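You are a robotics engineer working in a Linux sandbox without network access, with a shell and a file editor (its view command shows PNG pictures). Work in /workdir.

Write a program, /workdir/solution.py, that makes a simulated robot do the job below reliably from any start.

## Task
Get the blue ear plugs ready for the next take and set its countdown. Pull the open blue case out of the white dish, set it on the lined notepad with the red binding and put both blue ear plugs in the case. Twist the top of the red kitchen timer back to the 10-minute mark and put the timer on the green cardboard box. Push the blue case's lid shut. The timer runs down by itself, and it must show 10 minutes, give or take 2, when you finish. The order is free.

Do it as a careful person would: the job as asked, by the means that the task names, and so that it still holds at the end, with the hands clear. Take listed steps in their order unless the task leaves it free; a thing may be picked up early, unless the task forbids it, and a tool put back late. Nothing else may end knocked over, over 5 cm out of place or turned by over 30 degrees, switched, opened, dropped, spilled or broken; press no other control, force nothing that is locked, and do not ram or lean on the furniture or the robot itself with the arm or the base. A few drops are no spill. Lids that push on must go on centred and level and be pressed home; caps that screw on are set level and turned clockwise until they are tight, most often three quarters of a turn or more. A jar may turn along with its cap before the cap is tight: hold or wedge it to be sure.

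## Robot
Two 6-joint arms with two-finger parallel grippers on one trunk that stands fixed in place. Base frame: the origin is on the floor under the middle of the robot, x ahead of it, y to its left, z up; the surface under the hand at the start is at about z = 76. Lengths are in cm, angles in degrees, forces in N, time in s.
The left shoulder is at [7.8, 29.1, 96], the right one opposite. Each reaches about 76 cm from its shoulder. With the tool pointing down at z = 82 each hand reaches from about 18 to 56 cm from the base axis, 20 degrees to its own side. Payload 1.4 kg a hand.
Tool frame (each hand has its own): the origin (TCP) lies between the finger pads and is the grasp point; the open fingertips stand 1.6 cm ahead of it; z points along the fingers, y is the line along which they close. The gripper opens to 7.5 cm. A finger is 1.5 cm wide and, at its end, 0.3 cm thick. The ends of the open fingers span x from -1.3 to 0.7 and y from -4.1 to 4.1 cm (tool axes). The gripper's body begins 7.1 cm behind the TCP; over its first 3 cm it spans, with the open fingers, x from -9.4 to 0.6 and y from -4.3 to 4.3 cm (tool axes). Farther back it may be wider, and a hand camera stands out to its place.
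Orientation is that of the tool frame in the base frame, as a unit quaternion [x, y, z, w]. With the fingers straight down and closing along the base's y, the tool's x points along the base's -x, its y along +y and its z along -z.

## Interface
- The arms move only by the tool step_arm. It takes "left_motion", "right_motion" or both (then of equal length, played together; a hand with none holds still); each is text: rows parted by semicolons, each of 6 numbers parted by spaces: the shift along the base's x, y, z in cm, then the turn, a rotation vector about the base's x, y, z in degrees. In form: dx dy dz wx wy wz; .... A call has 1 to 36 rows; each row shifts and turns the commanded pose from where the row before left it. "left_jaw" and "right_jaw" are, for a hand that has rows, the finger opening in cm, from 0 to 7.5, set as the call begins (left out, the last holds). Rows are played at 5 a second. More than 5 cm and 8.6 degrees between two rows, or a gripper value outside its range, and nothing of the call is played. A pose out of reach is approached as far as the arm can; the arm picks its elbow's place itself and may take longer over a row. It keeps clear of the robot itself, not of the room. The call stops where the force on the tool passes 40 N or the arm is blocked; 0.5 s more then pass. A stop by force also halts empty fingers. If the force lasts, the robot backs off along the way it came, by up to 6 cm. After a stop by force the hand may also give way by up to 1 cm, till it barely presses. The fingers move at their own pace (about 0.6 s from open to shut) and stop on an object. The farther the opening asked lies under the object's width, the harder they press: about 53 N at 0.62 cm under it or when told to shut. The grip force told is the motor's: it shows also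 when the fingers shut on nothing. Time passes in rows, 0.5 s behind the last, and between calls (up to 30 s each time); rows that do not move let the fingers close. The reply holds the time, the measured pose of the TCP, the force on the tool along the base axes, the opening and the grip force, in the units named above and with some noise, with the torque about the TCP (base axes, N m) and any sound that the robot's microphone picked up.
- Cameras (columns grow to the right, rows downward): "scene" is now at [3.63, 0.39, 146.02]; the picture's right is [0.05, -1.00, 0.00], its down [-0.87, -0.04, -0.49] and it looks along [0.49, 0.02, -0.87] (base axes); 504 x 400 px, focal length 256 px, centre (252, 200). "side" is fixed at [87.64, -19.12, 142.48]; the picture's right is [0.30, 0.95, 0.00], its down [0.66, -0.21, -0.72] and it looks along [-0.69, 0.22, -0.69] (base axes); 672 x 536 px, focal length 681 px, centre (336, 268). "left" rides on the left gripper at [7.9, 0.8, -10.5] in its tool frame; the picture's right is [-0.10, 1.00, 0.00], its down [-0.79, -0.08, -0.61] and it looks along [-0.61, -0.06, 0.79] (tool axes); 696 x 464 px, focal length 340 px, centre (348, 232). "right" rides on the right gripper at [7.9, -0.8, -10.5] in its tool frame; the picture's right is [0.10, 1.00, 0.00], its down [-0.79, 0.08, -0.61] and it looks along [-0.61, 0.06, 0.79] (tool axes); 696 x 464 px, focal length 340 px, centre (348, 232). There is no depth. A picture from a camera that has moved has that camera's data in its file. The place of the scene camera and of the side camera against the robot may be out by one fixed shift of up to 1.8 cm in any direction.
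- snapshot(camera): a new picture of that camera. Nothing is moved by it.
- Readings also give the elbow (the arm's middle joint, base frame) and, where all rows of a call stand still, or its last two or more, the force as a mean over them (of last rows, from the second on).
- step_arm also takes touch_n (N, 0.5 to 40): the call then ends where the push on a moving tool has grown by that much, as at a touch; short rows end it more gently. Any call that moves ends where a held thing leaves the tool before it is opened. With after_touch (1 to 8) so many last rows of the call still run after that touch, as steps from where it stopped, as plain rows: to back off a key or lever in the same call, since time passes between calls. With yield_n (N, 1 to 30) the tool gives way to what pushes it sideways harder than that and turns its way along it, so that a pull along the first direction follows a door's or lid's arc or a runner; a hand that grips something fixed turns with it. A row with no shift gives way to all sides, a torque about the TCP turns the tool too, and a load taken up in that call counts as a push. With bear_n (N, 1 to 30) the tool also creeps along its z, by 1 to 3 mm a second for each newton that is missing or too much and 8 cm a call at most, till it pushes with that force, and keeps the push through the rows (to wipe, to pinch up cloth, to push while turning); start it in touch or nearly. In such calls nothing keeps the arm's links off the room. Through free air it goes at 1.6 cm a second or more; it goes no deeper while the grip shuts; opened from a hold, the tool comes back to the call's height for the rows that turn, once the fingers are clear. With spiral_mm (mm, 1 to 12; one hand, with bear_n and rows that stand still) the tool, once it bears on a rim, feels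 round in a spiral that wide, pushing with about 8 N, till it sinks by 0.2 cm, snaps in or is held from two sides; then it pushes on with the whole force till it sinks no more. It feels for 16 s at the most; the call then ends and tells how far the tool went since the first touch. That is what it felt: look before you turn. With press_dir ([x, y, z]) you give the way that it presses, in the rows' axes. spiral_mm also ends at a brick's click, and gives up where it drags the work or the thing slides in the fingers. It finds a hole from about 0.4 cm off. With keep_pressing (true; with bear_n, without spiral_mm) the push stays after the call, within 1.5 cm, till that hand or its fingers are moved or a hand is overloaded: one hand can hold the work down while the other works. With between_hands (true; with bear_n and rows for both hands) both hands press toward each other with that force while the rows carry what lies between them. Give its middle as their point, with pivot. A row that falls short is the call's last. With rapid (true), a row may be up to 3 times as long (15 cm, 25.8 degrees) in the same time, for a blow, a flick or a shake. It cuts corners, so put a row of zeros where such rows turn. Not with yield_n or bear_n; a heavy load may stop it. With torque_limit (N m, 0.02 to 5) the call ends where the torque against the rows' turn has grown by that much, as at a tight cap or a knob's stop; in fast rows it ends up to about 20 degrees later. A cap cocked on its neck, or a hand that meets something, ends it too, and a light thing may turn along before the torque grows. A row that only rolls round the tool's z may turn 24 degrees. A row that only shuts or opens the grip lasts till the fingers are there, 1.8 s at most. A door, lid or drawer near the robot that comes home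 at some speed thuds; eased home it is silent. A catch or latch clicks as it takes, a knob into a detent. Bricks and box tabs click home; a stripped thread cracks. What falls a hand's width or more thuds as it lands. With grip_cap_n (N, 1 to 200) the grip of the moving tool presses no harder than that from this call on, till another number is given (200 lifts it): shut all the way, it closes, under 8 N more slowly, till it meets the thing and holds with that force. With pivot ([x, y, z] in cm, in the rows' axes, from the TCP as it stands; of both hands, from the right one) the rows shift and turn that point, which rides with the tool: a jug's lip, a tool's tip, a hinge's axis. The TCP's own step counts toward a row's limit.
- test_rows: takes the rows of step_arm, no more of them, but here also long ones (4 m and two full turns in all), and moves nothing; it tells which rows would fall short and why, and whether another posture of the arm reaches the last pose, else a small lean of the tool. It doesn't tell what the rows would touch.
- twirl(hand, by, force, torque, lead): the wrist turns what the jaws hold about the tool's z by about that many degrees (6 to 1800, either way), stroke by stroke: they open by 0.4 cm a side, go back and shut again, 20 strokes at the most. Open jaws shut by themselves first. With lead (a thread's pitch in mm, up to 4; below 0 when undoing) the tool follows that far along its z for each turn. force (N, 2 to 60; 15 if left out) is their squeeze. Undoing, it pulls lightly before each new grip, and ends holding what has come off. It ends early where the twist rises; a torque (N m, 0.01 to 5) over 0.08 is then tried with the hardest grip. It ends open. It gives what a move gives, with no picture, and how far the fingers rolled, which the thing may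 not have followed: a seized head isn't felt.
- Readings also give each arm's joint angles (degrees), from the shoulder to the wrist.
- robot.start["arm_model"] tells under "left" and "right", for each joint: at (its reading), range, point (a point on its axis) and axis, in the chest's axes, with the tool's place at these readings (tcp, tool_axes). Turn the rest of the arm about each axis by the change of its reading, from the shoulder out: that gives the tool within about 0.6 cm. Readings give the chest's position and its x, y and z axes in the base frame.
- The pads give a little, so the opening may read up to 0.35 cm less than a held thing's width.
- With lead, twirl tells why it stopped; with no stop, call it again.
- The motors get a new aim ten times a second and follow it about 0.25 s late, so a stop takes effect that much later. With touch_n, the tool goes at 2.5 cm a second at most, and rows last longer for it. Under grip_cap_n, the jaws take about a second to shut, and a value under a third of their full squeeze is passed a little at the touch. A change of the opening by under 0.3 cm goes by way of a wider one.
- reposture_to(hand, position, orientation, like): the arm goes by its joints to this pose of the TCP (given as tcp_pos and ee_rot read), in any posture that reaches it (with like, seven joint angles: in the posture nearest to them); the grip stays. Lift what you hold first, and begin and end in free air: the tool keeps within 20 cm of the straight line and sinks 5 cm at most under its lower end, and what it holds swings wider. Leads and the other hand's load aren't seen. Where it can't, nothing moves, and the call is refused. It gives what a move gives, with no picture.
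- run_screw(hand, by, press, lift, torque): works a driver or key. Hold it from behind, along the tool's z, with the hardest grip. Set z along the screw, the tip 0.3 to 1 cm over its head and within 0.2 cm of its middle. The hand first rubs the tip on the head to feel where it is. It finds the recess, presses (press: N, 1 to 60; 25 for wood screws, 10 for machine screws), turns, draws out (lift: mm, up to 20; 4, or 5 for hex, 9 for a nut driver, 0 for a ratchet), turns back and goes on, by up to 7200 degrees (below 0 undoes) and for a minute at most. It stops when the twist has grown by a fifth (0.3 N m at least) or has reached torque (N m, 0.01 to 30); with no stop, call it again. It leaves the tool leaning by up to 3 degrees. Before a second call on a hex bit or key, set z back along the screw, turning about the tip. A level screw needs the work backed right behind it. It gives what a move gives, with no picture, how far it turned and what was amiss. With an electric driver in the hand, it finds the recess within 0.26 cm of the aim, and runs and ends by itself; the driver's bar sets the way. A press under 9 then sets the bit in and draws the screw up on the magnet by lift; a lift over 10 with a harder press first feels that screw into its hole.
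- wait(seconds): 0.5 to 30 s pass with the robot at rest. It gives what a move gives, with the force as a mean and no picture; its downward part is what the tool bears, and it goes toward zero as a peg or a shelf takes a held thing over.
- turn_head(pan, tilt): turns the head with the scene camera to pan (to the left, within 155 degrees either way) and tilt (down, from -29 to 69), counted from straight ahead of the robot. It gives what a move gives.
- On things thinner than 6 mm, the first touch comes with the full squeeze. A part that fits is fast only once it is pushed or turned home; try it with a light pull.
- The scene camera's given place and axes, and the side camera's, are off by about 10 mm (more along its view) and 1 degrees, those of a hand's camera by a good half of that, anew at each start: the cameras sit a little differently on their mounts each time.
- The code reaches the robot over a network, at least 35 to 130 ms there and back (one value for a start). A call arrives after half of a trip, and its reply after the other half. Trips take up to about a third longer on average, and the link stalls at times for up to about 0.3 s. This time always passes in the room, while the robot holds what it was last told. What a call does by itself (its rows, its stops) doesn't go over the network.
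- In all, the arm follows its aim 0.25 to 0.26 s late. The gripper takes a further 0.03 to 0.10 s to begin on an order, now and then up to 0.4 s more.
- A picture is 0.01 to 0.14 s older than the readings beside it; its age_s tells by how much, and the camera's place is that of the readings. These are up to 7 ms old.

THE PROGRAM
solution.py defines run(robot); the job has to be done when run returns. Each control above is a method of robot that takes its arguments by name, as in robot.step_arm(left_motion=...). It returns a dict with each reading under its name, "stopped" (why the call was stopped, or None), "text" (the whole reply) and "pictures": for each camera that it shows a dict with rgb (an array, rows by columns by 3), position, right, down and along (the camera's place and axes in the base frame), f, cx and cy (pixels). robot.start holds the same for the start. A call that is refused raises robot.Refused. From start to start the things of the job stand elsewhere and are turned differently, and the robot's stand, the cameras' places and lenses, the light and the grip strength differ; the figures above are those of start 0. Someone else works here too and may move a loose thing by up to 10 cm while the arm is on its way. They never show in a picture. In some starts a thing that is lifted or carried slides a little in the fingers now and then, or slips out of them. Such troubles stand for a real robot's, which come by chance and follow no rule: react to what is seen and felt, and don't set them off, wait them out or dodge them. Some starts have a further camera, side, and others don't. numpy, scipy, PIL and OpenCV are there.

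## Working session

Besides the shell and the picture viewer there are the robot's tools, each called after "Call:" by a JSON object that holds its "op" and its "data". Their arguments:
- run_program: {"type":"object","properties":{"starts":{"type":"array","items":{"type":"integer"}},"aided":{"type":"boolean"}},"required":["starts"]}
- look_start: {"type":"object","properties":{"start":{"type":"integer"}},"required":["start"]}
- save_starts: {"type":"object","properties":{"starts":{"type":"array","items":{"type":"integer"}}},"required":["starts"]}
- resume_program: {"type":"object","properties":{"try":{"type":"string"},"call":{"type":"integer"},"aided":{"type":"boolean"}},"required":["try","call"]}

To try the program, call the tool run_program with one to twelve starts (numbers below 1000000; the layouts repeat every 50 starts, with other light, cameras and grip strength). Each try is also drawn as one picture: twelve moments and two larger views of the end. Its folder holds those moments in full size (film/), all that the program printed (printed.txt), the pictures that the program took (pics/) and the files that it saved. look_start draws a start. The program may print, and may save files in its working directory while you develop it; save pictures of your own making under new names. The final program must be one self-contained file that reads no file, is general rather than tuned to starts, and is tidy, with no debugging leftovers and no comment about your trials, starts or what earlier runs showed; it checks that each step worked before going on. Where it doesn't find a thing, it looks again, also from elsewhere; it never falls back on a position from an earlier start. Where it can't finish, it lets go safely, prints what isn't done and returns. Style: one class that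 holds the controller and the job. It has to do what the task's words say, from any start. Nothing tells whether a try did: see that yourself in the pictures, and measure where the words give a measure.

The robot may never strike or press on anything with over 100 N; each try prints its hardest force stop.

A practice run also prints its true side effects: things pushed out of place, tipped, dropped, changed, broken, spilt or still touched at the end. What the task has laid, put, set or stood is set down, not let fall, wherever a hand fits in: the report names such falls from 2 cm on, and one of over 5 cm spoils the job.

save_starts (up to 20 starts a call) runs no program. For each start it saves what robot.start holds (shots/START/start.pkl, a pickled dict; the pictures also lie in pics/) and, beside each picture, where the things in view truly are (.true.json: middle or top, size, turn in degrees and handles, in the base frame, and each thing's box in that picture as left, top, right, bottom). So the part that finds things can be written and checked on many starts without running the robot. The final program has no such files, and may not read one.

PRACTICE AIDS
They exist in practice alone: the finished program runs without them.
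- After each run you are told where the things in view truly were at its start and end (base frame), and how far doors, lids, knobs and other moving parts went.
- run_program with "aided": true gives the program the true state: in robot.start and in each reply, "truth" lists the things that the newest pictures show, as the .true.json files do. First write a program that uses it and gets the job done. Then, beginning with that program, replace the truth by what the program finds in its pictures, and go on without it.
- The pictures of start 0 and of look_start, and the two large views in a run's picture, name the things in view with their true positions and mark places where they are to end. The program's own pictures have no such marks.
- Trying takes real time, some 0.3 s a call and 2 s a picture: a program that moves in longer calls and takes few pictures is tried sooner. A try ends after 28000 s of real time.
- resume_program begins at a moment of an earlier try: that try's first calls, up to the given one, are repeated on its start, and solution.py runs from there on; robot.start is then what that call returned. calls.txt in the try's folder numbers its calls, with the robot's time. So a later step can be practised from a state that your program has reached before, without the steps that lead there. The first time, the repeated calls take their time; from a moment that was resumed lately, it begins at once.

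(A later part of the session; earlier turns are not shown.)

```bash
cd /workdir && cat src/b_vis.py
```

```text
# ---------------------------------------------------------------- shapes
# A thing's pose is x, y, z, yaw and a bend: the case's lid angle or a plug's tilt.

CASE_BODY = [lathe([(1.86, 0.0), (CASE_RADIUS, 0.15), (CASE_RADIUS, CASE_HEIGHT)]),
             block([1.8, 2.33], [-0.62, 0.62], [1.42, 1.8])]
HINGE = np.array([2.08, 0.0, CASE_HEIGHT])
LID = [lathe([(1.89, 1.54), (1.89, 1.98), (1.79, LID_TOP)]), block([-1.9, -2.32], [-0.44, 0.44], [1.51, 1.86])]
PLUG = [lathe(profile, 14)[:, [2, 0, 1]] for profile in (
    [(0.13, 1.28), (0.32, 1.08), (0.45, 0.83), (0.49, 0.6)], [(0.24, 0.6), (0.47, 0.28), (0.59, -0.09)],
    [(0.27, -0.09), (0.29, -1.27)])]
BINDING = block([-5.35, 5.35], [6.22, 7.45], [0.72])
SHEET = block([-5.25, 5.25], [-7.4, 6.22], [PAD_HEIGHT])
BOX = block([-3.0, 3.0], [-4.5, 4.5], [0.0, BOX_HEIGHT])
PAGE_SPOTS = block(np.linspace(-4, 4, 5), [4.5, 3.0, 1.0], [PAD_HEIGHT])
BOX_SPOTS = block(np.linspace(-2.6, 2.6, 4), np.linspace(-4.1, 4.1, 6), [0.4, 2.2])
DISH = lathe([(2.4, 0.0), (5.55, 2.25)])
TIMER_CAP = lathe([(TIMER_RADIUS, 5.21), (TIMER_RADIUS, 5.32), (2.82, 5.92), (2.03, TIMER_HEIGHT)])
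TIMER_BODY = lathe([(TIMER_RADIUS, height) for height in (0.0, 2.0, 4.0, TIMER_HEIGHT)], 20)
TABLE_TOP = np.array([[0.0, 0.0, 1.0, -TABLE]])
ROBOT_BODY = [solid(block([-15, 16.2], [-45, 45], [70, 86.5]))] + [
    solid(lathe([(6.7, 80), (6.7, 100)], 12) + [6, y, 0]) for y in (30, -30)]


def case_parts(lid_angle):
    swing = turn([0, lid_angle, 0])
    return CASE_BODY + [(part - HINGE) @ swing.T + HINGE for part in LID]


def plug_parts(tilt):
    tip = turn([0, -tilt, 0])
    return [part @ tip.T + 0.56 * UP for part in PLUG]


def kind(colour, parts, yaws=(0,), bends=(0.0,), bend_spread=0.01, bulk=None):
    """A kind of thing: parts are those that show its colour, bulk is all that takes up room."""
    return SimpleNamespace(colour=colour, parts=parts, yaws=yaws, bends=bends, bend_spread=bend_spread, bulk=bulk)


KINDS = {
    'box': kind('green', lambda _: [BOX], range(0, 180, 15)),
    'timer': kind('red', lambda _: [TIMER_CAP], bulk=[TIMER_BODY]),
    'dish': kind('white', lambda _: [DISH]),
    'case': kind('blue', case_parts, range(0, 360, 20), range(120, -1, -15), 8.0),
    'notepad': kind('red', lambda _: [BINDING], range(0, 360, 15), bulk=[np.vstack([BINDING, SHEET, SHEET - UP])]),
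    'plug': kind('blue', plug_parts, range(0, 360, 20), (-4.0,), 8.0),
}


def placed(parts, pose):
    spin = turn(UP * pose[3])
    return [part @ spin.T + pose[:3] for part in parts]


def shape(name, pose):
    return placed(KINDS[name].parts(pose[4]), pose)


def bulk(name, pose):
    return placed(KINDS[name].bulk, pose) if KINDS[name].bulk else shape(name, pose)


def within(pose, spot):
    """A spot in the frame of a thing."""
    return (spot[:3] - pose[:3]) @ turn(UP * pose[3])


def on_lid(case, angle, point):
    """Where a point of the shut lid is when the lid stands at this angle."""
    return placed([HINGE + turn([0, angle, 0]) @ (point - HINGE)], case)[0]


# ---------------------------------------------------------------- pictures

CONTRAST = {'blue': [-1, 0, 1], 'red': [1, -1, 0], 'green': [-1, 1, 0], 'white': [0, 0, 1]}


def open_picture(picture):
    """A picture with its camera and its colour masks."""
    rgb = cv2.GaussianBlur(picture['rgb'].astype(np.float32), (0, 0), 0.7)
    hue, saturation, value = np.moveaxis(cv2.cvtColor(rgb, cv2.COLOR_RGB2HSV), -1, 0)
    masks = {'blue': (hue > 195) & (hue < 250) & (saturation > 0.33) & (value * saturation > 14),
             'red': ((hue < 15) | (hue > 340)) & (saturation > 0.42) & (value > 35),
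             'green': (hue > 115) & (hue < 180) & (saturation > 0.25) & (value > 18),
             'white': (saturation < 0.24) & (value > min(1.4 * np.median(value[:200]), 200))}
    axes = Rotation.from_matrix(np.array([picture['right'], picture['down'], picture['along']]).T)
    return SimpleNamespace(rgb=rgb, masks=masks, hidden=np.zeros(hue.shape, np.uint8), blobs={}, variants=[],
                           place=np.array(picture['position'], float), axes=axes.as_matrix(),
                           focal=picture['f'], centre=np.array([picture['cx'], picture['cy']]) - 0.5)


def project(view, points):
    seen = (points - view.place) @ view.axes
    return view.focal * seen[..., :2] / np.maximum(seen[..., 2:], 0.5) + view.centre


def on_level(view, pixel, height):
    """Where the ray of a pixel meets this height."""
    ray = view.axes @ np.r_[(pixel - view.centre) / view.focal, 1.0]
    return view.place + ray * (height - view.place[2]) / min(ray[2], -1e-3)


def sample(image, pixels):
    return map_coordinates(image, [pixels[..., 1], pixels[..., 0]], output=float, order=1, mode='nearest')


def in_sight(view, pixels):
    """Which pixels lie in the picture and aren't covered by the robot."""
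    inside = (pixels > 3).all(-1) & (pixels < np.array(view.hidden.shape[::-1]) - 4).all(-1)
    return inside & (sample(view.hidden, pixels) < 0.5)


def paint(view, image, parts):
    for part in parts:
        if ((part - view.place) @ view.axes[:, 2]).max() > 1:
            cv2.fillConvexPoly(image, cv2.convexHull(np.round(project(view, part)).astype(np.int32)), 1)
    return image


def make_blob(edge, area, middle):
    return SimpleNamespace(area=area, middle=middle, length=len(edge), whole=edge, edge=edge[::len(edge) // 130 + 1])


def blobs(view, colour):
    """Patches of a colour, each with its area, its middle and the sharp points of its edge."""
    if colour not in view.blobs:
        mask = cv2.morphologyEx(view.masks[colour].astype(np.uint8), cv2.MORPH_CLOSE, np.ones((3, 3), np.uint8))
        contrast = view.rgb @ np.float32(CONTRAST[colour])
        steps = np.arange(-3.5, 3.6, 0.25)
        view.blobs[colour] = []
        for contour in cv2.findContours(mask, cv2.RETR_EXTERNAL, cv2.CHAIN_APPROX_NONE)[0]:
            moments = cv2.moments(contour)
            if moments['m00'] < 2:
                continue
            line = gaussian_filter1d(contour[:, 0].astype(float), 1.2, axis=0, mode='wrap')
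            outward = (np.roll(line, -1, 0) - np.roll(line, 1, 0))[:, ::-1] * [-1, 1]
            outward /= np.linalg.norm(outward, axis=1, keepdims=True) + 1e-9
            profile = sample(contrast, line[:, None] + outward[:, None] * steps[:, None])
            fall = -4 * gaussian_filter1d(profile, 2, axis=1, order=1, mode='nearest')
            offset = steps[fall.argmax(1)]
            edge = line + outward * offset[:, None]
            edge = edge[(abs(offset) < 3) & (fall.max(1) > 3) & in_sight(view, edge)]
            middle = np.array([moments['m10'], moments['m01']]) / moments['m00']
            view.blobs[colour].append(make_blob(edge, moments['m00'] + len(line) / 2, middle))
    return view.blobs[colour]


def outside(pixels, corners):
    """Signed distance of points from the convex hull of some corners."""
    hull = corners[cv2.convexHull(corners.astype(np.float32), returnPoints=False)[:, 0]]
    normals = (np.concatenate([hull[1:], hull[:1]]) - hull)[:, ::-1] * [1, -1]
    normals /= np.hypot(*normals.T)[:, None] + 1e-12
    return (pixels @ normals.T - (normals * hull).sum(1)).max(1)


def off_outline(view, pixels, parts):
    return np.min([outside(pixels, project(view, part)) for part in parts], axis=0)


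def silhouette(view, parts):
    """Area, middle and girth of the hull of a shape in the picture."""
    hull = cv2.convexHull(project(view, np.vstack(parts)).astype(np.float32))
    moments = cv2.moments(hull)
    area = max(moments['m00'], 1e-6)
    return area, np.array([moments['m10'], moments['m01']]) / area, cv2.arcLength(hull, True)


def fit_blob(view, name, blob, level, known=None):
    """The pose in which a thing that stands at this level explains a blob best, or None."""
    model = KINDS[name]
    bend = model.bends[0] if known is None else known[4]
    middle = np.vstack(model.parts(bend)).mean(0)
    spot = on_level(view, blob.middle, level + middle[2])
    guesses = [np.r_[spot - turn(UP * yaw) @ middle, yaw, bend] for yaw in model.yaws]
    if not (5 < spot[0] < 85 and abs(spot[1]) < 55):
        guesses = []
    if name == 'notepad':
        guesses = [pose for pose in guesses if colour_share(view, 'white', PAGE_SPOTS, pose) > 0.5]
    if known is not None and off_outline(view, blob.middle[None], shape(name, known))[0] < 15:
        guesses += [np.r_[known[:4], other] for other in model.bends if abs(other - bend) > 8] + [known]
    if blob.length < 7 or not guesses or not 0.15 < blob.area / silhouette(view, shape(name, guesses[-1]))[0] < 1.7:
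        return None

    def misfit(pose):
        return off_outline(view, blob.edge, shape(name, pose))

    guesses.sort(key=lambda pose: np.mean(abs(misfit(pose))))
    seen = (guesses[0][:3] - view.place) @ view.axes
    slack = np.linalg.norm([0.25] + [(place + axes @ seen - guesses[0][:3])[2] for place, axes in view.variants])
    information = np.diag(np.array([5, 5, slack, 60, model.bend_spread]) ** -2.0)
    fits = [robust_fit(misfit, pose, np.r_[pose[:2], level, pose[3:]], information, (6, 4, 2.5, 1.5, 1, 1),
                       20 / len(blob.edge))[0] for pose in guesses[:3 if model.colour == 'blue' else 1]]
    pose = min(fits, key=lambda fit: np.mean(np.minimum(abs(misfit(fit)), 3)))
    girth = silhouette(view, shape(name, pose))[2]
    share = np.mean(abs(misfit(pose)) < 1.2 + girth / 400)
    fit = SimpleNamespace(name=name, pose=pose, blob=blob, cover=share * blob.length / girth, moved=False)
    fit.share = share  #DEV
    return fit if share > 0.62 and fit.cover > 0.35 and abs(pose[2] - level) < 1 + 3 * slack else None


def colour_share(view, colour, spots, pose):
    """The share of some spots of a thing, as far as they are in sight, that show a colour."""
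    pixels = project(view, placed([spots], pose)[0])
    pixels = pixels[in_sight(view, pixels)]
    return sample(view.masks[colour], pixels).mean() if len(pixels) > 3 else 0.0


def paper_edge(view, pose):
    """Points of white edges that lie near the outline of the notepad's page."""
    edge = np.vstack([np.zeros((0, 2))] + [blob.edge for blob in blobs(view, 'white') if blob.area > 200])
    sheet = placed([SHEET], pose)
    return edge[abs(off_outline(view, edge, sheet)) < 2 + silhouette(view, sheet)[2] / 70]


def sighting(view, name, level, known=None):
    """The best fit of a thing in a picture, or None. Where it was, it is also found if its blob is split or merged."""
    patches = blobs(view, KINDS[name].colour)
    fits = [fit_blob(view, name, blob, level, known) for blob in patches]
    if patches and known is not None and not any(fits):
        parts, edge = shape(name, known), np.vstack([blob.whole for blob in patches])
        area, middle, girth = silhouette(view, parts)
        near = edge[abs(off_outline(view, edge, parts)) < girth / 35]
        if len(near) > 100:
            fit = fit_blob(view, name, make_blob(near, area, middle), level, known)
            return fit if fit and fit.cover > 0.5 else None
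    return max(filter(None, fits), key=lambda fit: fit.cover, default=None)


def blue_specks(view):
    """Places on the table that show as small blue dots, the clearest first."""
    blue = view.rgb @ np.float32(CONTRAST['blue']) / (view.rgb.mean(2) + 20)
    peak = cv2.morphologyEx(cv2.GaussianBlur(blue, (0, 0), 0.8), cv2.MORPH_TOPHAT, np.ones((9, 9), np.uint8))
    tops = (peak == cv2.dilate(peak, np.ones((11, 11), np.uint8))) & (peak > 0.26) & (blue > 0.12) & (view.hidden == 0)
    spots = [on_level(view, pixel[::-1], TABLE + 0.6) for pixel in np.argwhere(tops)[np.argsort(-peak[tops])]]
    return [spot - 0.6 * UP for spot in spots if 15 < spot[0] < 65 and abs(spot[1]) < 42]


def edge_directions(image, faint):
    """The direction of the slope at each pixel, with and without its sign; it counts less where it is faint."""
    slope = np.dot(np.dstack(np.gradient(image)), [1, 1j])
    strength, angle = abs(slope) / (abs(slope) + faint), np.angle(slope)
    return strength * np.array([np.cos(angle), np.sin(angle), np.cos(2 * angle), np.sin(2 * angle)])


def plugs_in_case(view, case):
    """Where plugs lie in the open case, in its own frame. Blue on blue, they show only by their edges."""
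    steps = np.arange(-60, 61) / 20
    grid = block(steps, steps, [0.68])
    radius = np.hypot(*np.meshgrid(steps, steps))
    pixels = project(view, placed([grid], case)[0])
    inside = (radius < 2) & (off_outline(view, pixels, placed(CASE_BODY, case)) < -3).reshape(radius.shape)
    red, blue = (sample(view.rgb[..., channel], pixels).reshape(radius.shape) for channel in (0, 2))
    edges = inside * edge_directions(np.log(red + 0.1 * np.median(blue[radius < 1]) + 1), 0.15)
    yaws, shadows, patterns, found = range(0, 360, 9), [], [], []
    for yaw in yaws:
        shadow = np.zeros((65, 65), np.uint8)
        for part in shape('plug', np.array([0, 0, 0, yaw, 0])):
            cv2.fillConvexPoly(shadow, cv2.convexHull(np.int32(part[:, 1::-1] * 320 + 512)), 255, cv2.LINE_AA, 4)
        pattern = edge_directions(cv2.GaussianBlur(shadow / 255, (0, 0), 0.6), 10)
        patterns.append(pattern / np.hypot(*pattern[:2]).sum())
        shadows.append(cv2.dilate(shadow, np.ones((7, 7), np.uint8)))
    for _ in range(2):
        match = (radius < 1.25) * [sum(map(cv2.filter2D, edges, [-1] * 4, pattern)) for pattern in patterns]
        best, row, column = np.unravel_index(match.argmax(), match.shape)
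        view.match = getattr(view, 'match', []) + [round(match.max(), 2)]  #DEV
        if match.max() > 0.33:
            found.append(np.array([steps[row], steps[column], 0.0, yaws[best]]))
            edges[:, row - 32:row + 33, column - 32:column + 33] *= shadows[best] < 128
    return found


def locate_camera(view, gap):
    """Where a hand camera truly sits in the tool frame, from the outline of the open fingers."""
    corners = np.array([[0.615, 1.97, -4.2], [0.593, 0.746, -1.22], [0.506, 0.306, TIP],
                        [0.506, 0.035, TIP], [-0.845, 0.035, TIP], [-3.65, 0.035, -2.5]]) + [0, gap / 2, 0]
    stretches = [(a + (b - a) * k, b - a) for a, b, count in zip(corners, corners[1:], (16, 10, 2, 6, 20))
                 for k in (np.arange(count) + 0.5) / count * 0.8 + 0.1]
    points, along = np.array(stretches).transpose(1, 0, 2)
    points, along = np.vstack([points, points * [1, -1, 1]]), np.vstack([along, along * [-1, 1, -1]])
    outward = (project(view, points + 0.01 * along) - project(view, points))[:, ::-1] * [-1, 1]
    outward /= np.linalg.norm(outward, axis=1, keepdims=True)
    seen = (points - view.place) @ view.axes

    def pixels(shift, spin=np.eye(3)):
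        moved = (seen - shift) @ spin
        return view.focal * moved[..., :2] / moved[..., 2:] + view.centre

    grey = view.rgb[..., :2].mean(2)
    slope = np.dstack(np.gradient(cv2.GaussianBlur(np.log(np.minimum(grey, 130) + 10), (0, 0), 2.5))[::-1])
    shifts = block(np.arange(-1.6, 1.61, 0.1), np.arange(-1.6, 1.61, 0.1), np.arange(-3.6, 3.61, 0.3))
    spots = np.clip(np.round(pixels(shifts[:, None])).astype(int), 0, np.array(grey.shape[::-1]) - 1)
    scores = np.clip((slope[spots[..., 1], spots[..., 0]] * outward).sum(2), -0.06, 0.06).mean(1)
    mount = np.r_[shifts[scores.argmax()], 0, 0, 0]
    for reach in (6, 3, 2):
        steps = np.arange(-reach, reach + 0.01, 0.125)
        guess = pixels(mount[:3], turn(mount[3:]))
        profile = sample(grey, guess[:, None] + outward[:, None] * steps[:, None])
        rise = 8 * gaussian_filter1d(profile, 5, axis=1, order=1, mode='nearest')
        edge = guess + outward * steps[rise.argmax(1)][:, None]
        mount = robust_fit(lambda m: ((pixels(m[:3], turn(m[3:])) - edge) * outward).sum(1), mount, np.zeros(6),
                           np.diag([0.1] * 3 + [5.0] * 3), (2, 1, 0.5, 0.5), rise.max(1) > 1.5)[0]
    return view.place + view.axes @ mount[:3], view.axes @ turn(mount[3:])


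# ---------------------------------------------------------------- the timer's scale

STROKES = ['16 36 45 41 30 10 01 05 16', '05 26 20 00 40', '05 16 36 45 44 01 00 40',
           '05 16 36 45 44 23 42 41 30 10 01', '30 36 02 42', '46 06 03 14 34 43 41 30 10 01']
SCALE_YAWS, SCALE_HEIGHTS = np.arange(0, 360, 0.5), np.arange(3.82, 5.16, 0.025)


def printed_scale():
    """The ink of the dial's band, unrolled: a tick for each minute and a number for each ten."""
    ink = np.zeros((4 * len(SCALE_HEIGHTS), 4 * len(SCALE_YAWS)), np.float32)

    def stroke(points, width):
        pixels = (np.array(points) - [-30, SCALE_HEIGHTS[0]]) * [8, 160] + 1.5
        cv2.polylines(ink, [np.round(pixels).astype(np.int32)], False, 1.0, width)

    for minute in range(-5, 56):
        stroke([(6 * minute, 3.7), (6 * minute, 4.3 if minute % 5 else 4.45)], 4 if minute % 5 else 6)
    for minute in range(0, 60, 10):
        for place, digit in enumerate(str(minute)):
            left = 6 * minute + 7.6 * (place - len(str(minute)) / 2) + 1.2
            stroke([(left + 1.3 * int(x), 4.6 + 0.075 * int(y)) for x, y in STROKES[int(digit)].split()], 10)
    ink = cv2.resize(ink, None, fx=0.25, fy=0.25, interpolation=cv2.INTER_AREA)
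    return cv2.GaussianBlur(np.roll(ink, -60, axis=1), (0, 0), 1.7)


def read_dial(view, pose):
    """The yaw of the index mark, the minutes that it is past a number, and how well each of the six fits."""
    outward = np.array([heading(yaw) for yaw in SCALE_YAWS])
    sight = (view.place - pose[:3] - TIMER_RADIUS * outward) * [1, 1, 0]
    facing = (sight * outward).sum(1) / np.linalg.norm(sight, axis=1)

    def unrolled(heights):
        pixels = project(view, pose[:3] + (TIMER_RADIUS + 0.02) * outward + heights[:, None, None] * UP)
        return sample(view.rgb[..., 0], pixels), sample(view.rgb[..., 1], pixels), in_sight(view, pixels).all(0)

    red, green, seen = unrolled(np.linspace(2.7, 3.3, 7))
    redness = np.median((red - green) / (red + 20), axis=0)
    ridge = gaussian_filter1d(redness, 2, mode='wrap') - np.maximum(np.roll(redness, 14), np.roll(redness, -14))
    ridge *= seen & (facing > 0.15)
    reading = SimpleNamespace(mark=SCALE_YAWS[ridge.argmax()] if ridge.max() > 0.13 else None, past=None)
    if reading.mark is None or facing[ridge.argmax()] < 0.45:
        return reading

    band, _, seen = unrolled(SCALE_HEIGHTS)
    weight = np.clip(2 * facing - 0.5, 0, 1) * seen
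    paper = cv2.blur(cv2.morphologyEx(band, cv2.MORPH_CLOSE, np.ones((1, 37), np.uint8)), (9, 1))
    dark, ink = 1 - band / (paper + 1), printed_scale()
    wavy_dark = (dark - (dark @ weight)[:, None] / weight.sum()) * weight
    wavy_ink = ink - ink.mean(1, keepdims=True)
    match = np.fft.irfft(np.fft.rfft(wavy_dark) * np.fft.rfft(wavy_ink).conj()).sum(0)
    match /= np.sqrt((wavy_dark ** 2).sum() * (wavy_ink ** 2).sum() * weight.mean())
    reading.q = match.max()  #DEV
    if match.max() < 0.5:
        return reading

    reading.past = (reading.mark - SCALE_YAWS[match.argmax()]) / 6 % 10
    reading.tens = np.zeros(6)
    for ahead in (-1, 0, 1, 2):
        column = int(round(2 * (reading.mark - 6 * reading.past + 60 * ahead))) % len(SCALE_YAWS)
        patch = np.roll(dark, 20 - column, axis=1)[26:, :41].astype(np.float32)
        for tens in range(6):
            number = np.roll(ink, 16 - 120 * (tens + ahead), axis=1)[30:51, :33]
            likeness = cv2.matchTemplate(patch, number, cv2.TM_CCOEFF_NORMED).max()
            reading.tens[tens] += weight[column] * max(likeness, 0) ** 2
    return reading
```

```bash
cd /workdir && cat src/c_ctl.py
```

```text
# ---------------------------------------------------------------- the controller and the job

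PARKED = np.array([-33.0, -10.0, 105.0, 69.0, 90.0, -65.0])
SURVEYING = np.array([29.0, 6.0, 95.0, 60.0, 97.0, 20.0])
FRICTION = np.array([0.15, 0.66, 0.28, 0.2, 0.16, 0.25])
STIFFNESS = np.array([115.0, 115.0, 115.0, 30.0, 20.0, 20.0])
CREEP = np.array([0.15, 0.13, 0.25, 0.3, 0.15, 0.12])
SCENE_SPREAD = np.array([1.2, 1.2, 1.8, 0.8, 0.8, 0.8])
# Where the left hand searches from (x, y, yaw, lean); the right one mirrors it.
LOOKOUTS = [(24, 16, -30, 0), (24, 22, 25, 0), (38, 14, -15, 10), (24, 16, -85, 0)]
PLUG_JAW = 2.6
MOST_TRIES = 7


class EarPlugJob:
    """Drives the robot through the job. A step that can't be finished raises RuntimeError."""

    def __init__(self, robot):
        self.robot = robot
        self.reply = robot.start
        self.arms = {hand: self.describe_arm(hand) for hand in HANDS}
        spreads = dict(left=ARM_SPREAD, right=ARM_SPREAD, scene=SCENE_SPREAD, **{name: np.ones(6) for name in KINDS})
        ends = np.cumsum([len(spread) for spread in spreads.values()])
        self.slots = {name: np.arange(end - len(spreads[name]), end) for name, end in zip(spreads, ends)}
        self.state = np.zeros(ends[-1])
        self.doubt = np.diag(np.concatenate(list(spreads.values())) ** 2)
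        self.levels = {name: TABLE for name in KINDS} | {'case': TABLE + DISH_FLOOR}
        self.known = set()
        self.fresh = set()
        self.load = None
        self.loose_plugs = []
        self.packed_plugs = []
        self.plugs_laid = self.plugs_in = 0
        self.latched = False
        self.ringing_time = self.mark = None
        self.dial_read = False

    def describe_arm(self, hand):
        model = self.reply['arm_model'][hand]
        chest = np.array(self.reply['chest position'])
        at, ranges, points, axes = (np.array(model[key], float)[JOINTS] for key in ('at', 'range', 'point', 'axis'))
        arm = SimpleNamespace(at=at, ranges=ranges, points=points + chest, tcp=model['tcp'] + chest,
                              axes=axes / np.linalg.norm(axes, axis=1, keepdims=True),
                              tool=Rotation.from_matrix(np.transpose(model['tool_axes'])).as_matrix())
        arm.joints = arm.aim = self.joints(hand, arm)
        arm.sag, arm.jaw, arm.barred = np.zeros(6), None, []
        return arm

    # ------------------------------------------------------------ moving

    def reading(self, hand):
        return np.array(self.reply[hand + '_tcp_pos']), Rotation.from_quat(self.reply[hand + '_ee_rot']).as_matrix()

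    def joints(self, hand, arm):
        """The joint angles, made finer by the reading of the tool's pose."""
        return inverse(arm, *self.reading(hand), np.array(self.reply[hand + '_joint angles'])[JOINTS])

    def gap(self, hand):
        return self.reply[hand + '_finger_gap']

    def errors(self, hand):
        return self.state[self.slots[hand]]

    def tool(self, hand):
        """Where the tool truly is: its place and its axes."""
        return forward(self.arms[hand], self.arms[hand].joints, self.errors(hand))[:2]

    def posture(self, hand, place, axes):
        """Joint angles that truly bring the tool to a pose, or None if it is out of reach."""
        joints = inverse(self.arms[hand], place, axes, errors=self.errors(hand))
        return None if joints is None or leeway(self.arms[hand], wrap(joints)) < 0 else wrap(joints)

    def take(self, reply):
        """Keep a reply's readings. The play of a joint that has moved is no longer known."""
        self.reply = reply
        for hand, arm in self.arms.items():
            before, arm.joints = arm.joints, self.joints(hand, arm)
            kept = np.ones(len(self.state))
            play = self.slots[hand][-6:]
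            kept[play] = np.exp(-np.sqrt(abs(arm.joints - before) / 40))
            self.state *= kept
            self.doubt *= np.outer(kept, kept)
            self.doubt[play, play] += (1 - kept[play] ** 2) * PLAY ** 2

    def drive(self, routes, jaw=None, pace=4.5, rest=0, **options):
        """Lead the hands through lists of joint angles in one call; True if they went all the way."""
        paths = {}
        for hand, route in routes.items():
            arm = self.arms[hand]
            path = [arm.aim]
            for joints in route:
                poses = [forward(arm, between)[:2] for between in np.linspace(path[-1], joints, 9)]
                rows = max(max(np.linalg.norm(b[0] - a[0]) / pace, np.linalg.norm(turn_between(a[1], b[1])) / 8)
                           for a, b in zip(poses, poses[1:]))
                path.extend(np.linspace(path[-1], joints, int(8 * rows) + 2)[1:])
            paths[hand] = path
        length = max(max(map(len, paths.values())) + rest, 2)
        paths = {hand: path + path[-1:] * (length - len(path)) for hand, path in paths.items()}
        return all(self.play({hand: path[first:first + 37] for hand, path in paths.items()}, jaw, options)
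                   for first in range(0, length - 1, 36))

    def play(self, paths, jaw, options):
        call = dict(options)
        for hand, path in paths.items():
            poses = [forward(self.arms[hand], joints)[:2] for joints in path]
            rows = [np.r_[b[0] - a[0], turn_between(a[1], b[1])] for a, b in zip(poses, poses[1:])]
            call[hand + '_motion'] = '; '.join(' '.join(f'{value:.4f}' for value in row) for row in rows)
            if jaw not in (None, self.arms[hand].jaw):
                call[hand + '_jaw'] = self.arms[hand].jaw = float(jaw)
                call.setdefault('grip_cap_n', 200)
        self.take(self.robot.step_arm(**call))
        whole = not self.reply['stopped'] and 'out of reach' not in self.reply['text']
        for hand, path in paths.items():
            self.arms[hand].aim = path[-1] if whole else self.aim_after_stop(hand, path)
        return whole

    def aim_after_stop(self, hand, path):
        arm = self.arms[hand]
        line = np.vstack([np.linspace(a, b, 12) for a, b in zip(path, path[1:])])
        place, axes = self.reading(hand)
        poses = [forward(arm, joints)[:2] for joints in line]
        misses = [np.hypot(np.linalg.norm(p - place), np.linalg.norm(turn_between(a, axes)) / 8) for p, a in poses]
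        return line[np.argmin(misses)] if min(misses) < 1.0 else arm.joints

    def route(self, hand, poses):
        route = [self.posture(hand, *pose) for pose in poses]
        if any(joints is None for joints in route):
            raise self.blocked(hand, poses[-1], 'it cannot reach that far')
        return route

    def blocked(self, hand, pose, reason):
        """Keep later plans away from a pose that the hand did not get to."""
        self.arms[hand].barred.append(pose)
        return RuntimeError(f'the {hand} hand did not get there: {reason}')

    def go(self, hand, *poses, push=0.0, **options):
        """Move the tool through poses, aiming past them by what friction, sag and a push downward hold back."""
        arm, route = self.arms[hand], self.route(hand, poses)
        route[-1] += arm.sag + FRICTION * np.tanh((route[-1] - ([arm.joints] + route)[-2]) / CREEP)
        for joints in route:
            place, _, points, directions = forward(arm, joints)
            joints -= push * np.cross(directions, place - points)[:, 2] / STIFFNESS
        if not self.drive({hand: np.clip(route, *(arm.ranges + [0.5, -0.5]).T)}, **options):
            raise self.blocked(hand, self.tool(hand), self.reply['stopped'] or 'it fell short')

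    def withdraw(self, hand, height):
        """Draw the fingers back from a thing, as far as the arm can."""
        poses = [hover(self.tool(hand), share * height) for share in (0.25, 0.5, 0.75, 1.0)]
        self.go(hand, *[pose for pose in poses if self.posture(hand, *pose) is not None] or poses, pace=2)

    def settle(self, hand, pose, tolerance=0.12, tries=4):
        """Close in on a nearby pose."""
        arm, (place, axes) = self.arms[hand], pose
        for _ in range(tries):
            self.go(hand, (place, axes), pace=1.0)
            now, now_axes = self.tool(hand)
            say('      settle', now - place)  #DEV
            if np.linalg.norm(now - place) > 1.0:
                raise self.blocked(hand, pose, 'something is in its way')
            arm.sag = np.clip(arm.sag + 0.2 * (self.posture(hand, place, axes) - arm.joints), -0.6, 0.6)
            if (abs(now - place) < tolerance).all():
                break
            axes = turn(0.3 * turn_between(now_axes, axes)) @ now_axes

    def grip(self, hand, jaw, force=200):
        """Work the fingers, with the arm aimed at where it is so that it doesn't creep on; gives their gap."""
        self.drive({hand: [self.arms[hand].joints + self.arms[hand].sag]})
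        self.drive({hand: []}, jaw, grip_cap_n=force)
        return self.gap(hand)

    # ------------------------------------------------------------ seeing

    def pose(self, name):
        return self.state[self.slots[name][:5]]

    def calibrate_camera(self, hand):
        """Find how a hand's camera sits against its fingers, which have to be open."""
        view = open_picture(self.robot.snapshot(camera=hand)['pictures'][hand])
        place, axes = self.reading(hand)
        view.place, view.axes = (view.place - place) @ axes, axes.T @ view.axes
        self.arms[hand].mount = locate_camera(view, self.gap(hand))

    def camera_pose(self, view, errors):
        if view.camera == 'scene':
            return view.told[0] + errors[:3], turn(errors[3:]) @ view.told[1]
        arm = self.arms[view.camera]
        place, axes = forward(arm, view.joints, errors)[:2]
        return place + axes @ arm.mount[0], axes @ arm.mount[1]

    def put_camera(self, view):
        """Give a picture its camera's most likely pose, and the variants of it that span the doubt."""
        slot = self.slots[view.camera]
        steps = np.linalg.cholesky(self.doubt[np.ix_(slot, slot)]).T
        view.variants = [self.camera_pose(view, self.state[slot] + step) for step in steps]
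        view.place, view.axes = self.camera_pose(view, self.state[slot])

    def picture(self, camera, show_load=False):
        """A new picture, with the camera where it truly is and the robot with its load masked out."""
        view = open_picture(self.robot.snapshot(camera=camera)['pictures'][camera])
        view.camera, view.told = camera, (view.place, view.axes)
        view.joints = self.arms[camera].joints if camera in HANDS else None
        self.put_camera(view)
        ball = lathe([(2.5, -4.0), (4.6, 0.0), (2.5, 4.0)], 8)
        for hand, arm in self.arms.items():
            place, axes, points, _ = forward(arm, arm.joints, self.errors(hand))
            parts = gripper_parts(self.gap(hand))
            if hand != camera:
                paint(view, view.hidden, [np.vstack([ball + a, ball + b]) for a, b in zip(points, points[1:])
                                          if min((np.array([a, b]) - view.place) @ view.axes[:, 2]) > 5])
                parts.append(block([0, 10], [-2.5, 2.5], [-9.5, -13.5]))
            if self.load and self.load.hand == hand and not show_load:
                parts += self.load.parts
            paint(view, view.hidden, [part @ axes.T + place for part in parts])
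        if camera in HANDS and view.place[0] < 16.5:
            paint(view, view.hidden, [block([view.place[0], 17], view.place[1] + np.array([-12, 12]), [83])])
        view.hidden = cv2.dilate(view.hidden, np.ones((7, 7), np.uint8))
        return view

    def look(self, camera, needed=None):
        """Take a picture and learn from it. Where several things seem to have moved, it is the camera that is out."""
        view, slot = self.picture(camera), self.slots[camera]
        names = [name for name in KINDS if name not in ('plug', self.load and self.load.name)]
        before = self.state.copy(), self.doubt.copy(), self.known.copy()
        if self.study(view, names) > 1:
            self.state, self.doubt, self.known = before
            self.doubt[slot, slot] += (ARM_SPREAD if camera in HANDS else SCENE_SPREAD) ** 2 / 2
            self.put_camera(view)
            self.study(view, sorted(names, key=lambda name: name in view.found and not view.found[name].moved))
        self.fresh.update(view.found)
        self.note_plugs(view)
        if needed and needed not in view.found:
            raise RuntimeError(f'the {needed} is not to be seen where it was')
        return view

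    def study(self, view, names):
        """Find things in a picture; gives how many have moved. A far view of the case is too vague to learn from."""
        view.found = {}
        for name in names:
            fit = sighting(view, name, self.levels[name], self.pose(name) if name in self.known else None)
            if fit:
                view.found[name] = fit
                if name != 'case' or fit.blob.length > 130:
                    self.learn(view, fit)
                elif name not in self.known or apart(fit.pose, self.pose(name)) > 3:
                    self.renew(name, fit.pose, 0.3)
        return sum(fit.moved for fit in view.found.values())

    def note_plugs(self, view):
        """Add the loose plugs in a picture to those seen before. The scene camera only hints at where they lie."""
        def loose(pixel):
            return 'case' not in self.known or off_outline(view, pixel[None], shape('case', self.pose('case')))[0] > 2

        view.plugs, hints = [], []
        if view.camera == 'scene':
            hints = [np.r_[spot, 0, 0] for spot in blue_specks(view) if loose(project(view, spot))]
        else:
            fits = [fit_blob(view, 'plug', blob, self.ground(on_level(view, blob.middle, TABLE + 1)))
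                    for blob in blobs(view, 'blue') if loose(blob.middle)]
            view.plugs = [fit.pose for fit in fits if fit and fit.pose[0] < 68]
        others, self.loose_plugs = self.loose_plugs + hints, list(view.plugs)
        for other in others:
            if all(apart(other, plug) > 2.5 for plug in self.loose_plugs):
                self.loose_plugs.append(other)

    def ground(self, spot):
        """The height of what lies under a spot."""
        for name, half, height in (('box', (3, 4.5), BOX_HEIGHT), ('notepad', (5.3, 7.4), PAD_HEIGHT),
                                   ('dish', (3.5, 3.5), DISH_FLOOR)):
            if name in self.known and (abs(within(self.pose(name), spot)[:2]) < half).all():
                return TABLE + height
        return TABLE

    def renew(self, name, pose, height_spread=0.05):
        """Forget where a thing was and start again from this pose."""
        slot = self.slots[name]
        self.state[slot] = np.r_[pose[:2], self.levels[name], pose[3:], 0.0]
        self.doubt[slot, :] = self.doubt[:, slot] = 0.0
        self.doubt[slot, slot] = np.array([5, 5, height_spread, 60, 3 * KINDS[name].bend_spread, 0.4]) ** 2
        self.known.add(name)

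    def learn(self, view, fit):
        """Kalman update from one outline. A thing that is too far from where it was has been moved."""
        slot = self.slots[fit.name]
        both = np.r_[self.slots[view.camera], slot]
        paper = paper_edge(view, fit.pose) if fit.name == 'notepad' else np.zeros((0, 2))

        def misfit(values):
            view.place, view.axes = self.camera_pose(view, values[:-6])
            errors = off_outline(view, fit.blob.edge, shape(fit.name, values[-6:-1])) - values[-1]
            return np.r_[errors, off_outline(view, paper, placed([SHEET], values[-6:-1]))] if len(paper) else errors

        if fit.name not in self.known:
            self.renew(fit.name, fit.pose)
        self.state[slot[5]] = self.doubt[slot[5], :] = self.doubt[:, slot[5]] = 0.0
        self.doubt[slot, slot] += np.array([0.02, 0.02, 0.0, 0.3, KINDS[fit.name].bend_spread / 4, 0.4]) ** 2
        for _ in range(2):
            mean, information = self.state[both], np.linalg.inv(self.doubt[np.ix_(both, both)])
            first = np.r_[mean[:-6], fit.pose, 0.0]
            first[-3] = mean[-3] + wrap(first[-3] - mean[-3], 180 if fit.name == 'box' else 360)
            weight = min(fit.blob.length / 6, 15 if len(paper) == 0 else 25) / (len(fit.blob.edge) + len(paper))
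            values, total = robust_fit(misfit, first, mean, information, (2, 1, 0.7, 0.7), weight)
            fit.surprise = ((values - mean) @ information @ (values - mean) +
                            weight * np.log((0.5 + misfit(values) ** 2) / (0.5 + misfit(first) ** 2)).sum())
            self.trace(view, fit)  #DEV
            if fit.surprise < 25:
                break
            fit.moved = True
            self.renew(fit.name, fit.pose, 0.5)
        gain = self.doubt[:, both] @ information
        self.state += gain @ (values - mean)
        self.doubt += gain @ (np.linalg.inv(total) - self.doubt[np.ix_(both, both)]) @ gain.T
        self.put_camera(view)
```

```bash
cd /workdir && sed -n 1,300p src/d_job.py
```

```text
    # ------------------------------------------------------------ planning

    def bearing(self, hand, spot):
        return yaw_of(spot[:3] - self.arms[hand].points[0])

    def solids(self, *spared):
        """All that the hands have to keep clear of."""
        names = self.known - set(spared) - {self.load and self.load.name}
        return ([solid(part) for name in names for part in bulk(name, self.pose(name))] +
                [solid(np.vstack(shape('plug', plug))) for plug in self.loose_plugs])

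    def risk(self, hand, poses, points, solids, margin=0.7):
        """A cost for coming near things with these points of the tool: 100 at a touch, endless out of reach."""
        arm, other_hand, room = self.arms[hand], forward(self.arms[HANDS[hand == 'left']], PARKED)[0], []
        for place, axes in poses:
            joints = self.posture(hand, place, axes)
            if joints is None:
                return np.inf
            told, told_axes = forward(arm, joints)[:2]
            room.append([clearance(planes, points @ axes.T + place) / margin for planes in solids] +
                        [clearance(planes, points @ told_axes.T + told) / margin for planes in ROBOT_BODY] +
                        [np.linalg.norm(place - p) / 8 + np.linalg.norm(axes - a) for p, a in arm.barred] +
                        [apart(told, other_hand) - 23, leeway(arm, joints) / 8])
        return 100 * (np.maximum(1 - np.min(room, axis=0), 0) ** 2).sum()

    def choose(self, what, options, cost, surcharge):
        option, total = cheapest(options, cost, surcharge, 250)
        say('   choose', what, option, '%.0f' % total)  #DEV
        if option is None:
            raise RuntimeError(f'there is no way to {what}')
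        return option

    def travel(self, hand, goal, jaw=None):
        """Take the hand to a pose on the lowest way that keeps clear of everything."""
        other = HANDS[hand == 'left']
        if abs(self.arms[other].joints - PARKED).max() > 8:
            self.park(other)
        self.cross(hand, goal, jaw)

    def park(self, hand):
        self.cross(hand, forward(self.arms[hand], PARKED, self.errors(hand))[:2])

    def cross(self, hand, goal, jaw=None):
        arm, start, solids = self.arms[hand], self.tool(hand), self.solids()
        last = self.route(hand, [goal])[0]
        count = int(max(np.linalg.norm(goal[0] - start[0]) / 2.8, abs(last - arm.joints).max() / 14)) + 1
        shares = np.arange(1, count) / count
        turns = [forward(arm, arm.joints + share * (last - arm.joints), self.errors(hand))[1] for share in shares]
        aside = heading(yaw_of(goal[0] - start[0]) + 90)
        points = np.vstack([gripper_points(gap) for gap in {self.gap(hand), jaw} - {None}] +
                           (self.load.parts if self.load else []))

        def way(lift, swerve):
            floor = min(start[0][2], goal[0][2]) + lift
            up, over = (hover(pose, max(floor - pose[0][2], 0)) for pose in (start, goal))
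            middle = [(up[0] + share * (over[0] - up[0]) + swerve * np.sin(np.pi * share) * aside, axes)
                      for share, axes in zip(shares, turns)]
            return [up] * 2 * int(floor > start[0][2]) + middle + [over] * 2 * int(floor > goal[0][2])

        option = self.choose('get there', product((0, 1, 2, 3, 4.5, 6, 8, 11), (0, 4, -4, 8, -8)),
                             lambda lift, swerve: 3 * lift + abs(swerve),
                             lambda *option: self.risk(hand, way(*option), points, solids, 1.2) if count > 1 else 0)
        self.go(hand, *way(*option), goal, jaw=jaw, pace=3.2)

    # ------------------------------------------------------------ finding and handling

    def lookouts(self):
        """Look from one place after another."""
        yield self.look('scene')
        for (x, y, yaw, lean), (hand, side) in product(LOOKOUTS, zip(HANDS, (1, -1))):
            self.travel(hand, (np.array([x, side * y, TABLE + 16]), tool_axes(side * yaw, lean)), WIDE)
            self.look('scene')
            yield self.look(hand)

    def find(self, *names):
        if not self.fresh.issuperset(names) and not any(self.fresh.issuperset(names) for _ in self.lookouts()):
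            raise RuntimeError(f"the {' and the '.join(set(names) - self.fresh)} cannot be found")

    def visit(self, spot):
        """Bring a hand to where its camera sees a spot from close by; gives that hand."""
        solids, points = self.solids(), gripper_points(WIDE)

        def viewpoint(hand, skew, lean, height):
            return hover(tool_at(spot, tool_axes(self.bearing(hand, spot) + skew, lean)), height)

        option = self.choose(
            'take a close look', product(HANDS, (0, 30, -30), range(-16, 50, 8), (9, 13)),
            lambda hand, skew, lean, height: (abs(skew) / 3 + abs(lean) + height + apart(spot, self.tool(hand)[0]) / 3 +
                                              apart(spot, self.arms[hand].points[0]) / 2),
            lambda *option: self.risk(option[0], [viewpoint(*option)], points, solids, 1.5))
        self.travel(option[0], viewpoint(*option), WIDE)
        return option[0]

    def find_case(self):
        """The case's pose. Only a close picture tells how it is turned."""
        self.find('case')
        if self.doubt.diagonal()[self.slots['case'][3]] > 10 ** 2:
            self.look(self.visit(self.pose('case')[:3]), 'case')
        return self.pose('case')

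    def approach(self, hand, name, grasp, heights, jaw):
        """Bring the open fingers around a thing by stages, aiming anew from a picture at each."""
        for height in heights:
            place, axes = grasp()
            if height == heights[0]:
                self.travel(hand, hover((place, axes), height), jaw)
            else:
                self.settle(hand, hover((place, axes), height), 0.15 + height / 10)
            view = self.look(hand, name)
            if apart(grasp()[0], place) > (2.5 if height else 0.5) or np.linalg.norm(turn_between(grasp()[1], axes)) > 15:
                raise RuntimeError(f'the {name} is no longer where it was')
        return view

    def pick_up(self, hand, name, pose, force, widths, height):
        """Close the fingers on a thing and lift it."""
        jaw = self.arms[hand].jaw
        if not widths[0] < self.grip(hand, 0, force) < widths[1]:
            self.grip(hand, jaw)
            raise RuntimeError(f'the fingers missed the {name}')
        place, axes = self.tool(hand)
        offset = (pose[:3] - place) @ axes
        self.load = SimpleNamespace(hand=hand, name=name, pose=pose, axes=axes, offset=offset, widths=widths, jaw=jaw,
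                                    parts=[(part - place) @ axes for part in bulk(name, pose)])
        self.go(hand, raised((place, axes), height), pace=1.5)
        self.check_load()

    def holds(self):
        return self.load.widths[0] < self.gap(self.load.hand) < self.load.widths[1]

    def check_load(self):
        if not self.holds():
            raise RuntimeError(f'the {self.load.name} has slipped from the fingers')

    def set_down(self, spot, axes):
        """Lower the load until it rests on a spot, let go and draw back."""
        load, hand = self.load, self.load.hand
        pose = tool_at(spot, axes, load.offset)
        self.go(hand, raised(pose, 0.9), pace=1)
        self.check_load()
        self.go(hand, raised(pose, -0.4), pace=0.6)
        self.grip(hand, load.jaw)
        self.load, self.levels[load.name] = None, spot[2]
        if load.name != 'plug':
            self.renew(load.name, np.r_[spot, load.pose[3] + turn_between(load.axes, axes)[2], load.pose[4]], 0.15)
        self.withdraw(hand, 6)

    def recover(self):
        """After a setback: put back what is held, draw the hands away and look afresh."""
        try:
            if self.load and self.holds():
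                spot, axes = self.load.pose[:3], self.load.axes
                self.travel(self.load.hand, raised(tool_at(spot, axes, self.load.offset), 2.5))
                self.set_down(spot, axes)
        except RuntimeError as trouble:
            print('Setback:', trouble)
        for hand, arm in self.arms.items():
            if self.load and self.load.hand == hand and self.holds():
                self.grip(hand, self.load.jaw)
            if self.tool(hand)[0][2] < TABLE + 16:
                above = [self.posture(hand, *hover(self.tool(hand), height)) for height in (3, 6, 9)]
                self.drive({hand: [joints for joints in above if joints is not None] + [PARKED]}, pace=2.5)
        self.load = None
        self.fresh.clear()
        self.look('scene')

    # ------------------------------------------------------------ the case

    def case_on_notepad(self):
        return (self.known >= {'case', 'notepad'} and
                (abs(within(self.pose('notepad'), self.pose('case'))[:2]) < (3.5, 5.0)).all())

    def move_case(self):
        """Stand the case on the notepad, with its hinge toward the arm."""
        self.find('notepad')
        case, points = self.find_case(), gripper_points(2 * CASE_RADIUS)
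        others = self.solids('case', 'dish', 'notepad')
        lid = [solid(part) for part in shape('case', case)[len(CASE_BODY):]]

        def grasp(skew, lean):
            return tool_at(self.pose('case')[:3] + 0.6 * UP, tool_axes(self.pose('case')[3] + 180 + skew, lean), UP * TIP)

        def spot(across, along):
            return placed([np.array([across, along, PAD_HEIGHT])], self.pose('notepad'))[0]

        def stand(across, along, twist):
            yaw = self.bearing(hand, spot(across, along)) + skew + twist
            return tool_at(spot(across, along) + 0.6 * UP, tool_axes(yaw, lean), UP * TIP)

        def unhandy(across, along, twist):
            reach = apart(spot(across, along), self.arms[hand].points[0])
            return np.hypot(across, along) + abs(twist) / 4 + 2 * max(reach - 43, 30 - spot(across, along)[0], 0)

        def stages(pose):
            return [pose, raised(pose, 3), hover(pose, 7)]

        hand, skew, lean = self.choose(
            'grasp the case', product(HANDS, range(-180, 180, 15), range(0, 50, 5)),
            lambda hand, skew, lean: abs(skew) / 3 + abs(lean - 10),
            lambda hand, skew, lean: self.risk(hand, stages(grasp(skew, lean - 3)), points, others + lid))
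        across, along, twist = self.choose(
            'set the case down', product((-2, 0, 2), (-2.5, 0, 2.5), range(-60, 61, 15)), unhandy,
            lambda *option: self.risk(hand, stages(stand(*option)), points, others))
        self.approach(hand, 'case', lambda: grasp(skew, lean), (7, 2, 0), 5.4)
        self.pick_up(hand, 'case', self.pose('case'), 15, (3.3, 4.1), 2.6)
        for _ in range(3):
            aimed = spot(across, along)
            self.travel(hand, raised(stand(across, along, twist), 2))
            if 'notepad' not in self.look(hand).found:
                self.look('scene')
            if apart(aimed, spot(across, along)) < 1:
                break
        self.set_down(spot(across, along), stand(across, along, twist)[1])
        self.look(hand, 'case')

    # ------------------------------------------------------------ the plugs

    def see_plug(self, hand, plug):
        """Look closely at a plug: its pose, or None if it is gone."""
        self.loose_plugs = [other for other in self.loose_plugs if apart(other, plug) > 3]
        view = self.look(hand)
        near = [other for other in view.plugs if apart(other, plug) < 3]
        if near:
            plug = min(near, key=lambda other: apart(other, plug))
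            self.loose_plugs = [other for other in self.loose_plugs if other is not plug]
            say('      plug', plug)  #DEV
            return plug
        return None if in_sight(view, project(view, plug[:3] + 0.6 * UP)[None])[0] else plug

    def find_plug(self):
        """The pose of a loose plug, as seen from close by, or None if there is none."""
        lookouts = self.lookouts()
        while self.loose_plugs or any(self.loose_plugs for _ in lookouts):
            guess = self.loose_plugs.pop(0)
            plug = self.see_plug(self.visit(guess[:3]), guess)
            if plug is not None:
                return plug
        return None

    def plug_grasp(self, plug, skew, lean, roll):
        """The fingers around a plug's flanges, their lowest corner just off the ground."""
        axes = tool_axes(plug[3] + skew, lean, roll)
        spot = plug[:3] + 0.1 * heading(plug[3])
        place = tool_at(spot, axes, FINGERTIP + [lean / 100, 0, -0.4])[0]
        place[2] = plug[2] + 0.12 - (gripper_points(PLUG_JAW) @ axes[2]).min()
        return place, axes

    def plug_berth(self, side, skew, lean, roll, middle=FINGERTIP - 0.4 * UP):
        """The tool pose that holds a plug, whose middle is at this point of the tool, in one half of the case."""
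        yaw = self.pose('case')[3] + 180 + skew
        spot = self.pose('case')[:3] + side * heading(yaw + 90) + PAR['z'] * UP
        return tool_at(spot, tool_axes(yaw, lean, roll), middle)

    def free_side(self, skew):
        """How far to the left of the case's middle the next plug is to go."""
        return -0.5 if sum(other[:3] @ heading(skew - 90) for other in self.packed_plugs) > 0 else 0.5

    def plan_plug(self, plug):
        """The hand, and how it is to be turned at the plug and at the case, so that the plug stays level."""
        solids, berths = self.solids(), {}
        around = self.solids('case', 'notepad') + [solid(p) for p in shape('case', self.pose('case'))[len(CASE_BODY):]]

        def berth_risk(hand, *turned):
            pose = self.plug_berth(self.free_side(turned[0]), *turned)
            return self.risk(hand, [pose, hover(pose, 4.5)], gripper_points(1.5), around)

        def crossing(skew):
            return sum(max(abs(wrap(skew - other[3], 180)) - 10, 0) for other in self.packed_plugs)

        def pair_risk(hand, skew, lean, roll):
            if (hand, lean) not in berths:
                berths[hand, lean] = cheapest(
                    product(range(-90, 91, 15), (lean - 8, lean, lean + 8), (-16, -8, 0, 8, 16)),
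                    lambda skew, other, roll: abs(skew) / 5 + crossing(skew) + 1.5 * abs(other - lean) + abs(roll),
                    lambda *turned: berth_risk(hand, *turned))
            pose = self.plug_grasp(plug, skew, lean, roll)
            return berths[hand, lean][1] + self.risk(hand, [pose, hover(pose, 5)], gripper_points(PLUG_JAW), solids)

        hand, *turned = self.choose(
            'take a plug to the case',
            product(HANDS, (0, 180, 20, -20, 160, -160), range(-16, 41, 8), (-14, -7, 0, 7, 14)),
            lambda hand, skew, lean, roll: (1.5 * abs(wrap(skew, 180)) + abs(lean) + 2 * abs(roll) +
                                            apart(self.tool(hand)[0], plug) / 20 +
                                            abs(wrap(plug[3] + skew - self.bearing(hand, plug))) / 40), pair_risk)
        return hand, turned, berths[hand, turned[1]][0]

    def pack_plug(self):
        """Lay one plug in the case."""
        self.find_case()
        plug = self.find_plug()
        if plug is None:
            self.inspect_case()
            self.plugs_in = max(self.plugs_in, min(self.plugs_laid, 2))
            if self.plugs_in < 2:
                raise RuntimeError('no loose plug is to be seen')
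            return
        hand, at_plug, at_case = self.plan_plug(plug)
        say('   berth', at_case)  #DEV
        for height in (4.5, 2.0):
            if height > 4:
                self.travel(hand, hover(self.plug_grasp(plug, *at_plug), height), PLUG_JAW)
```

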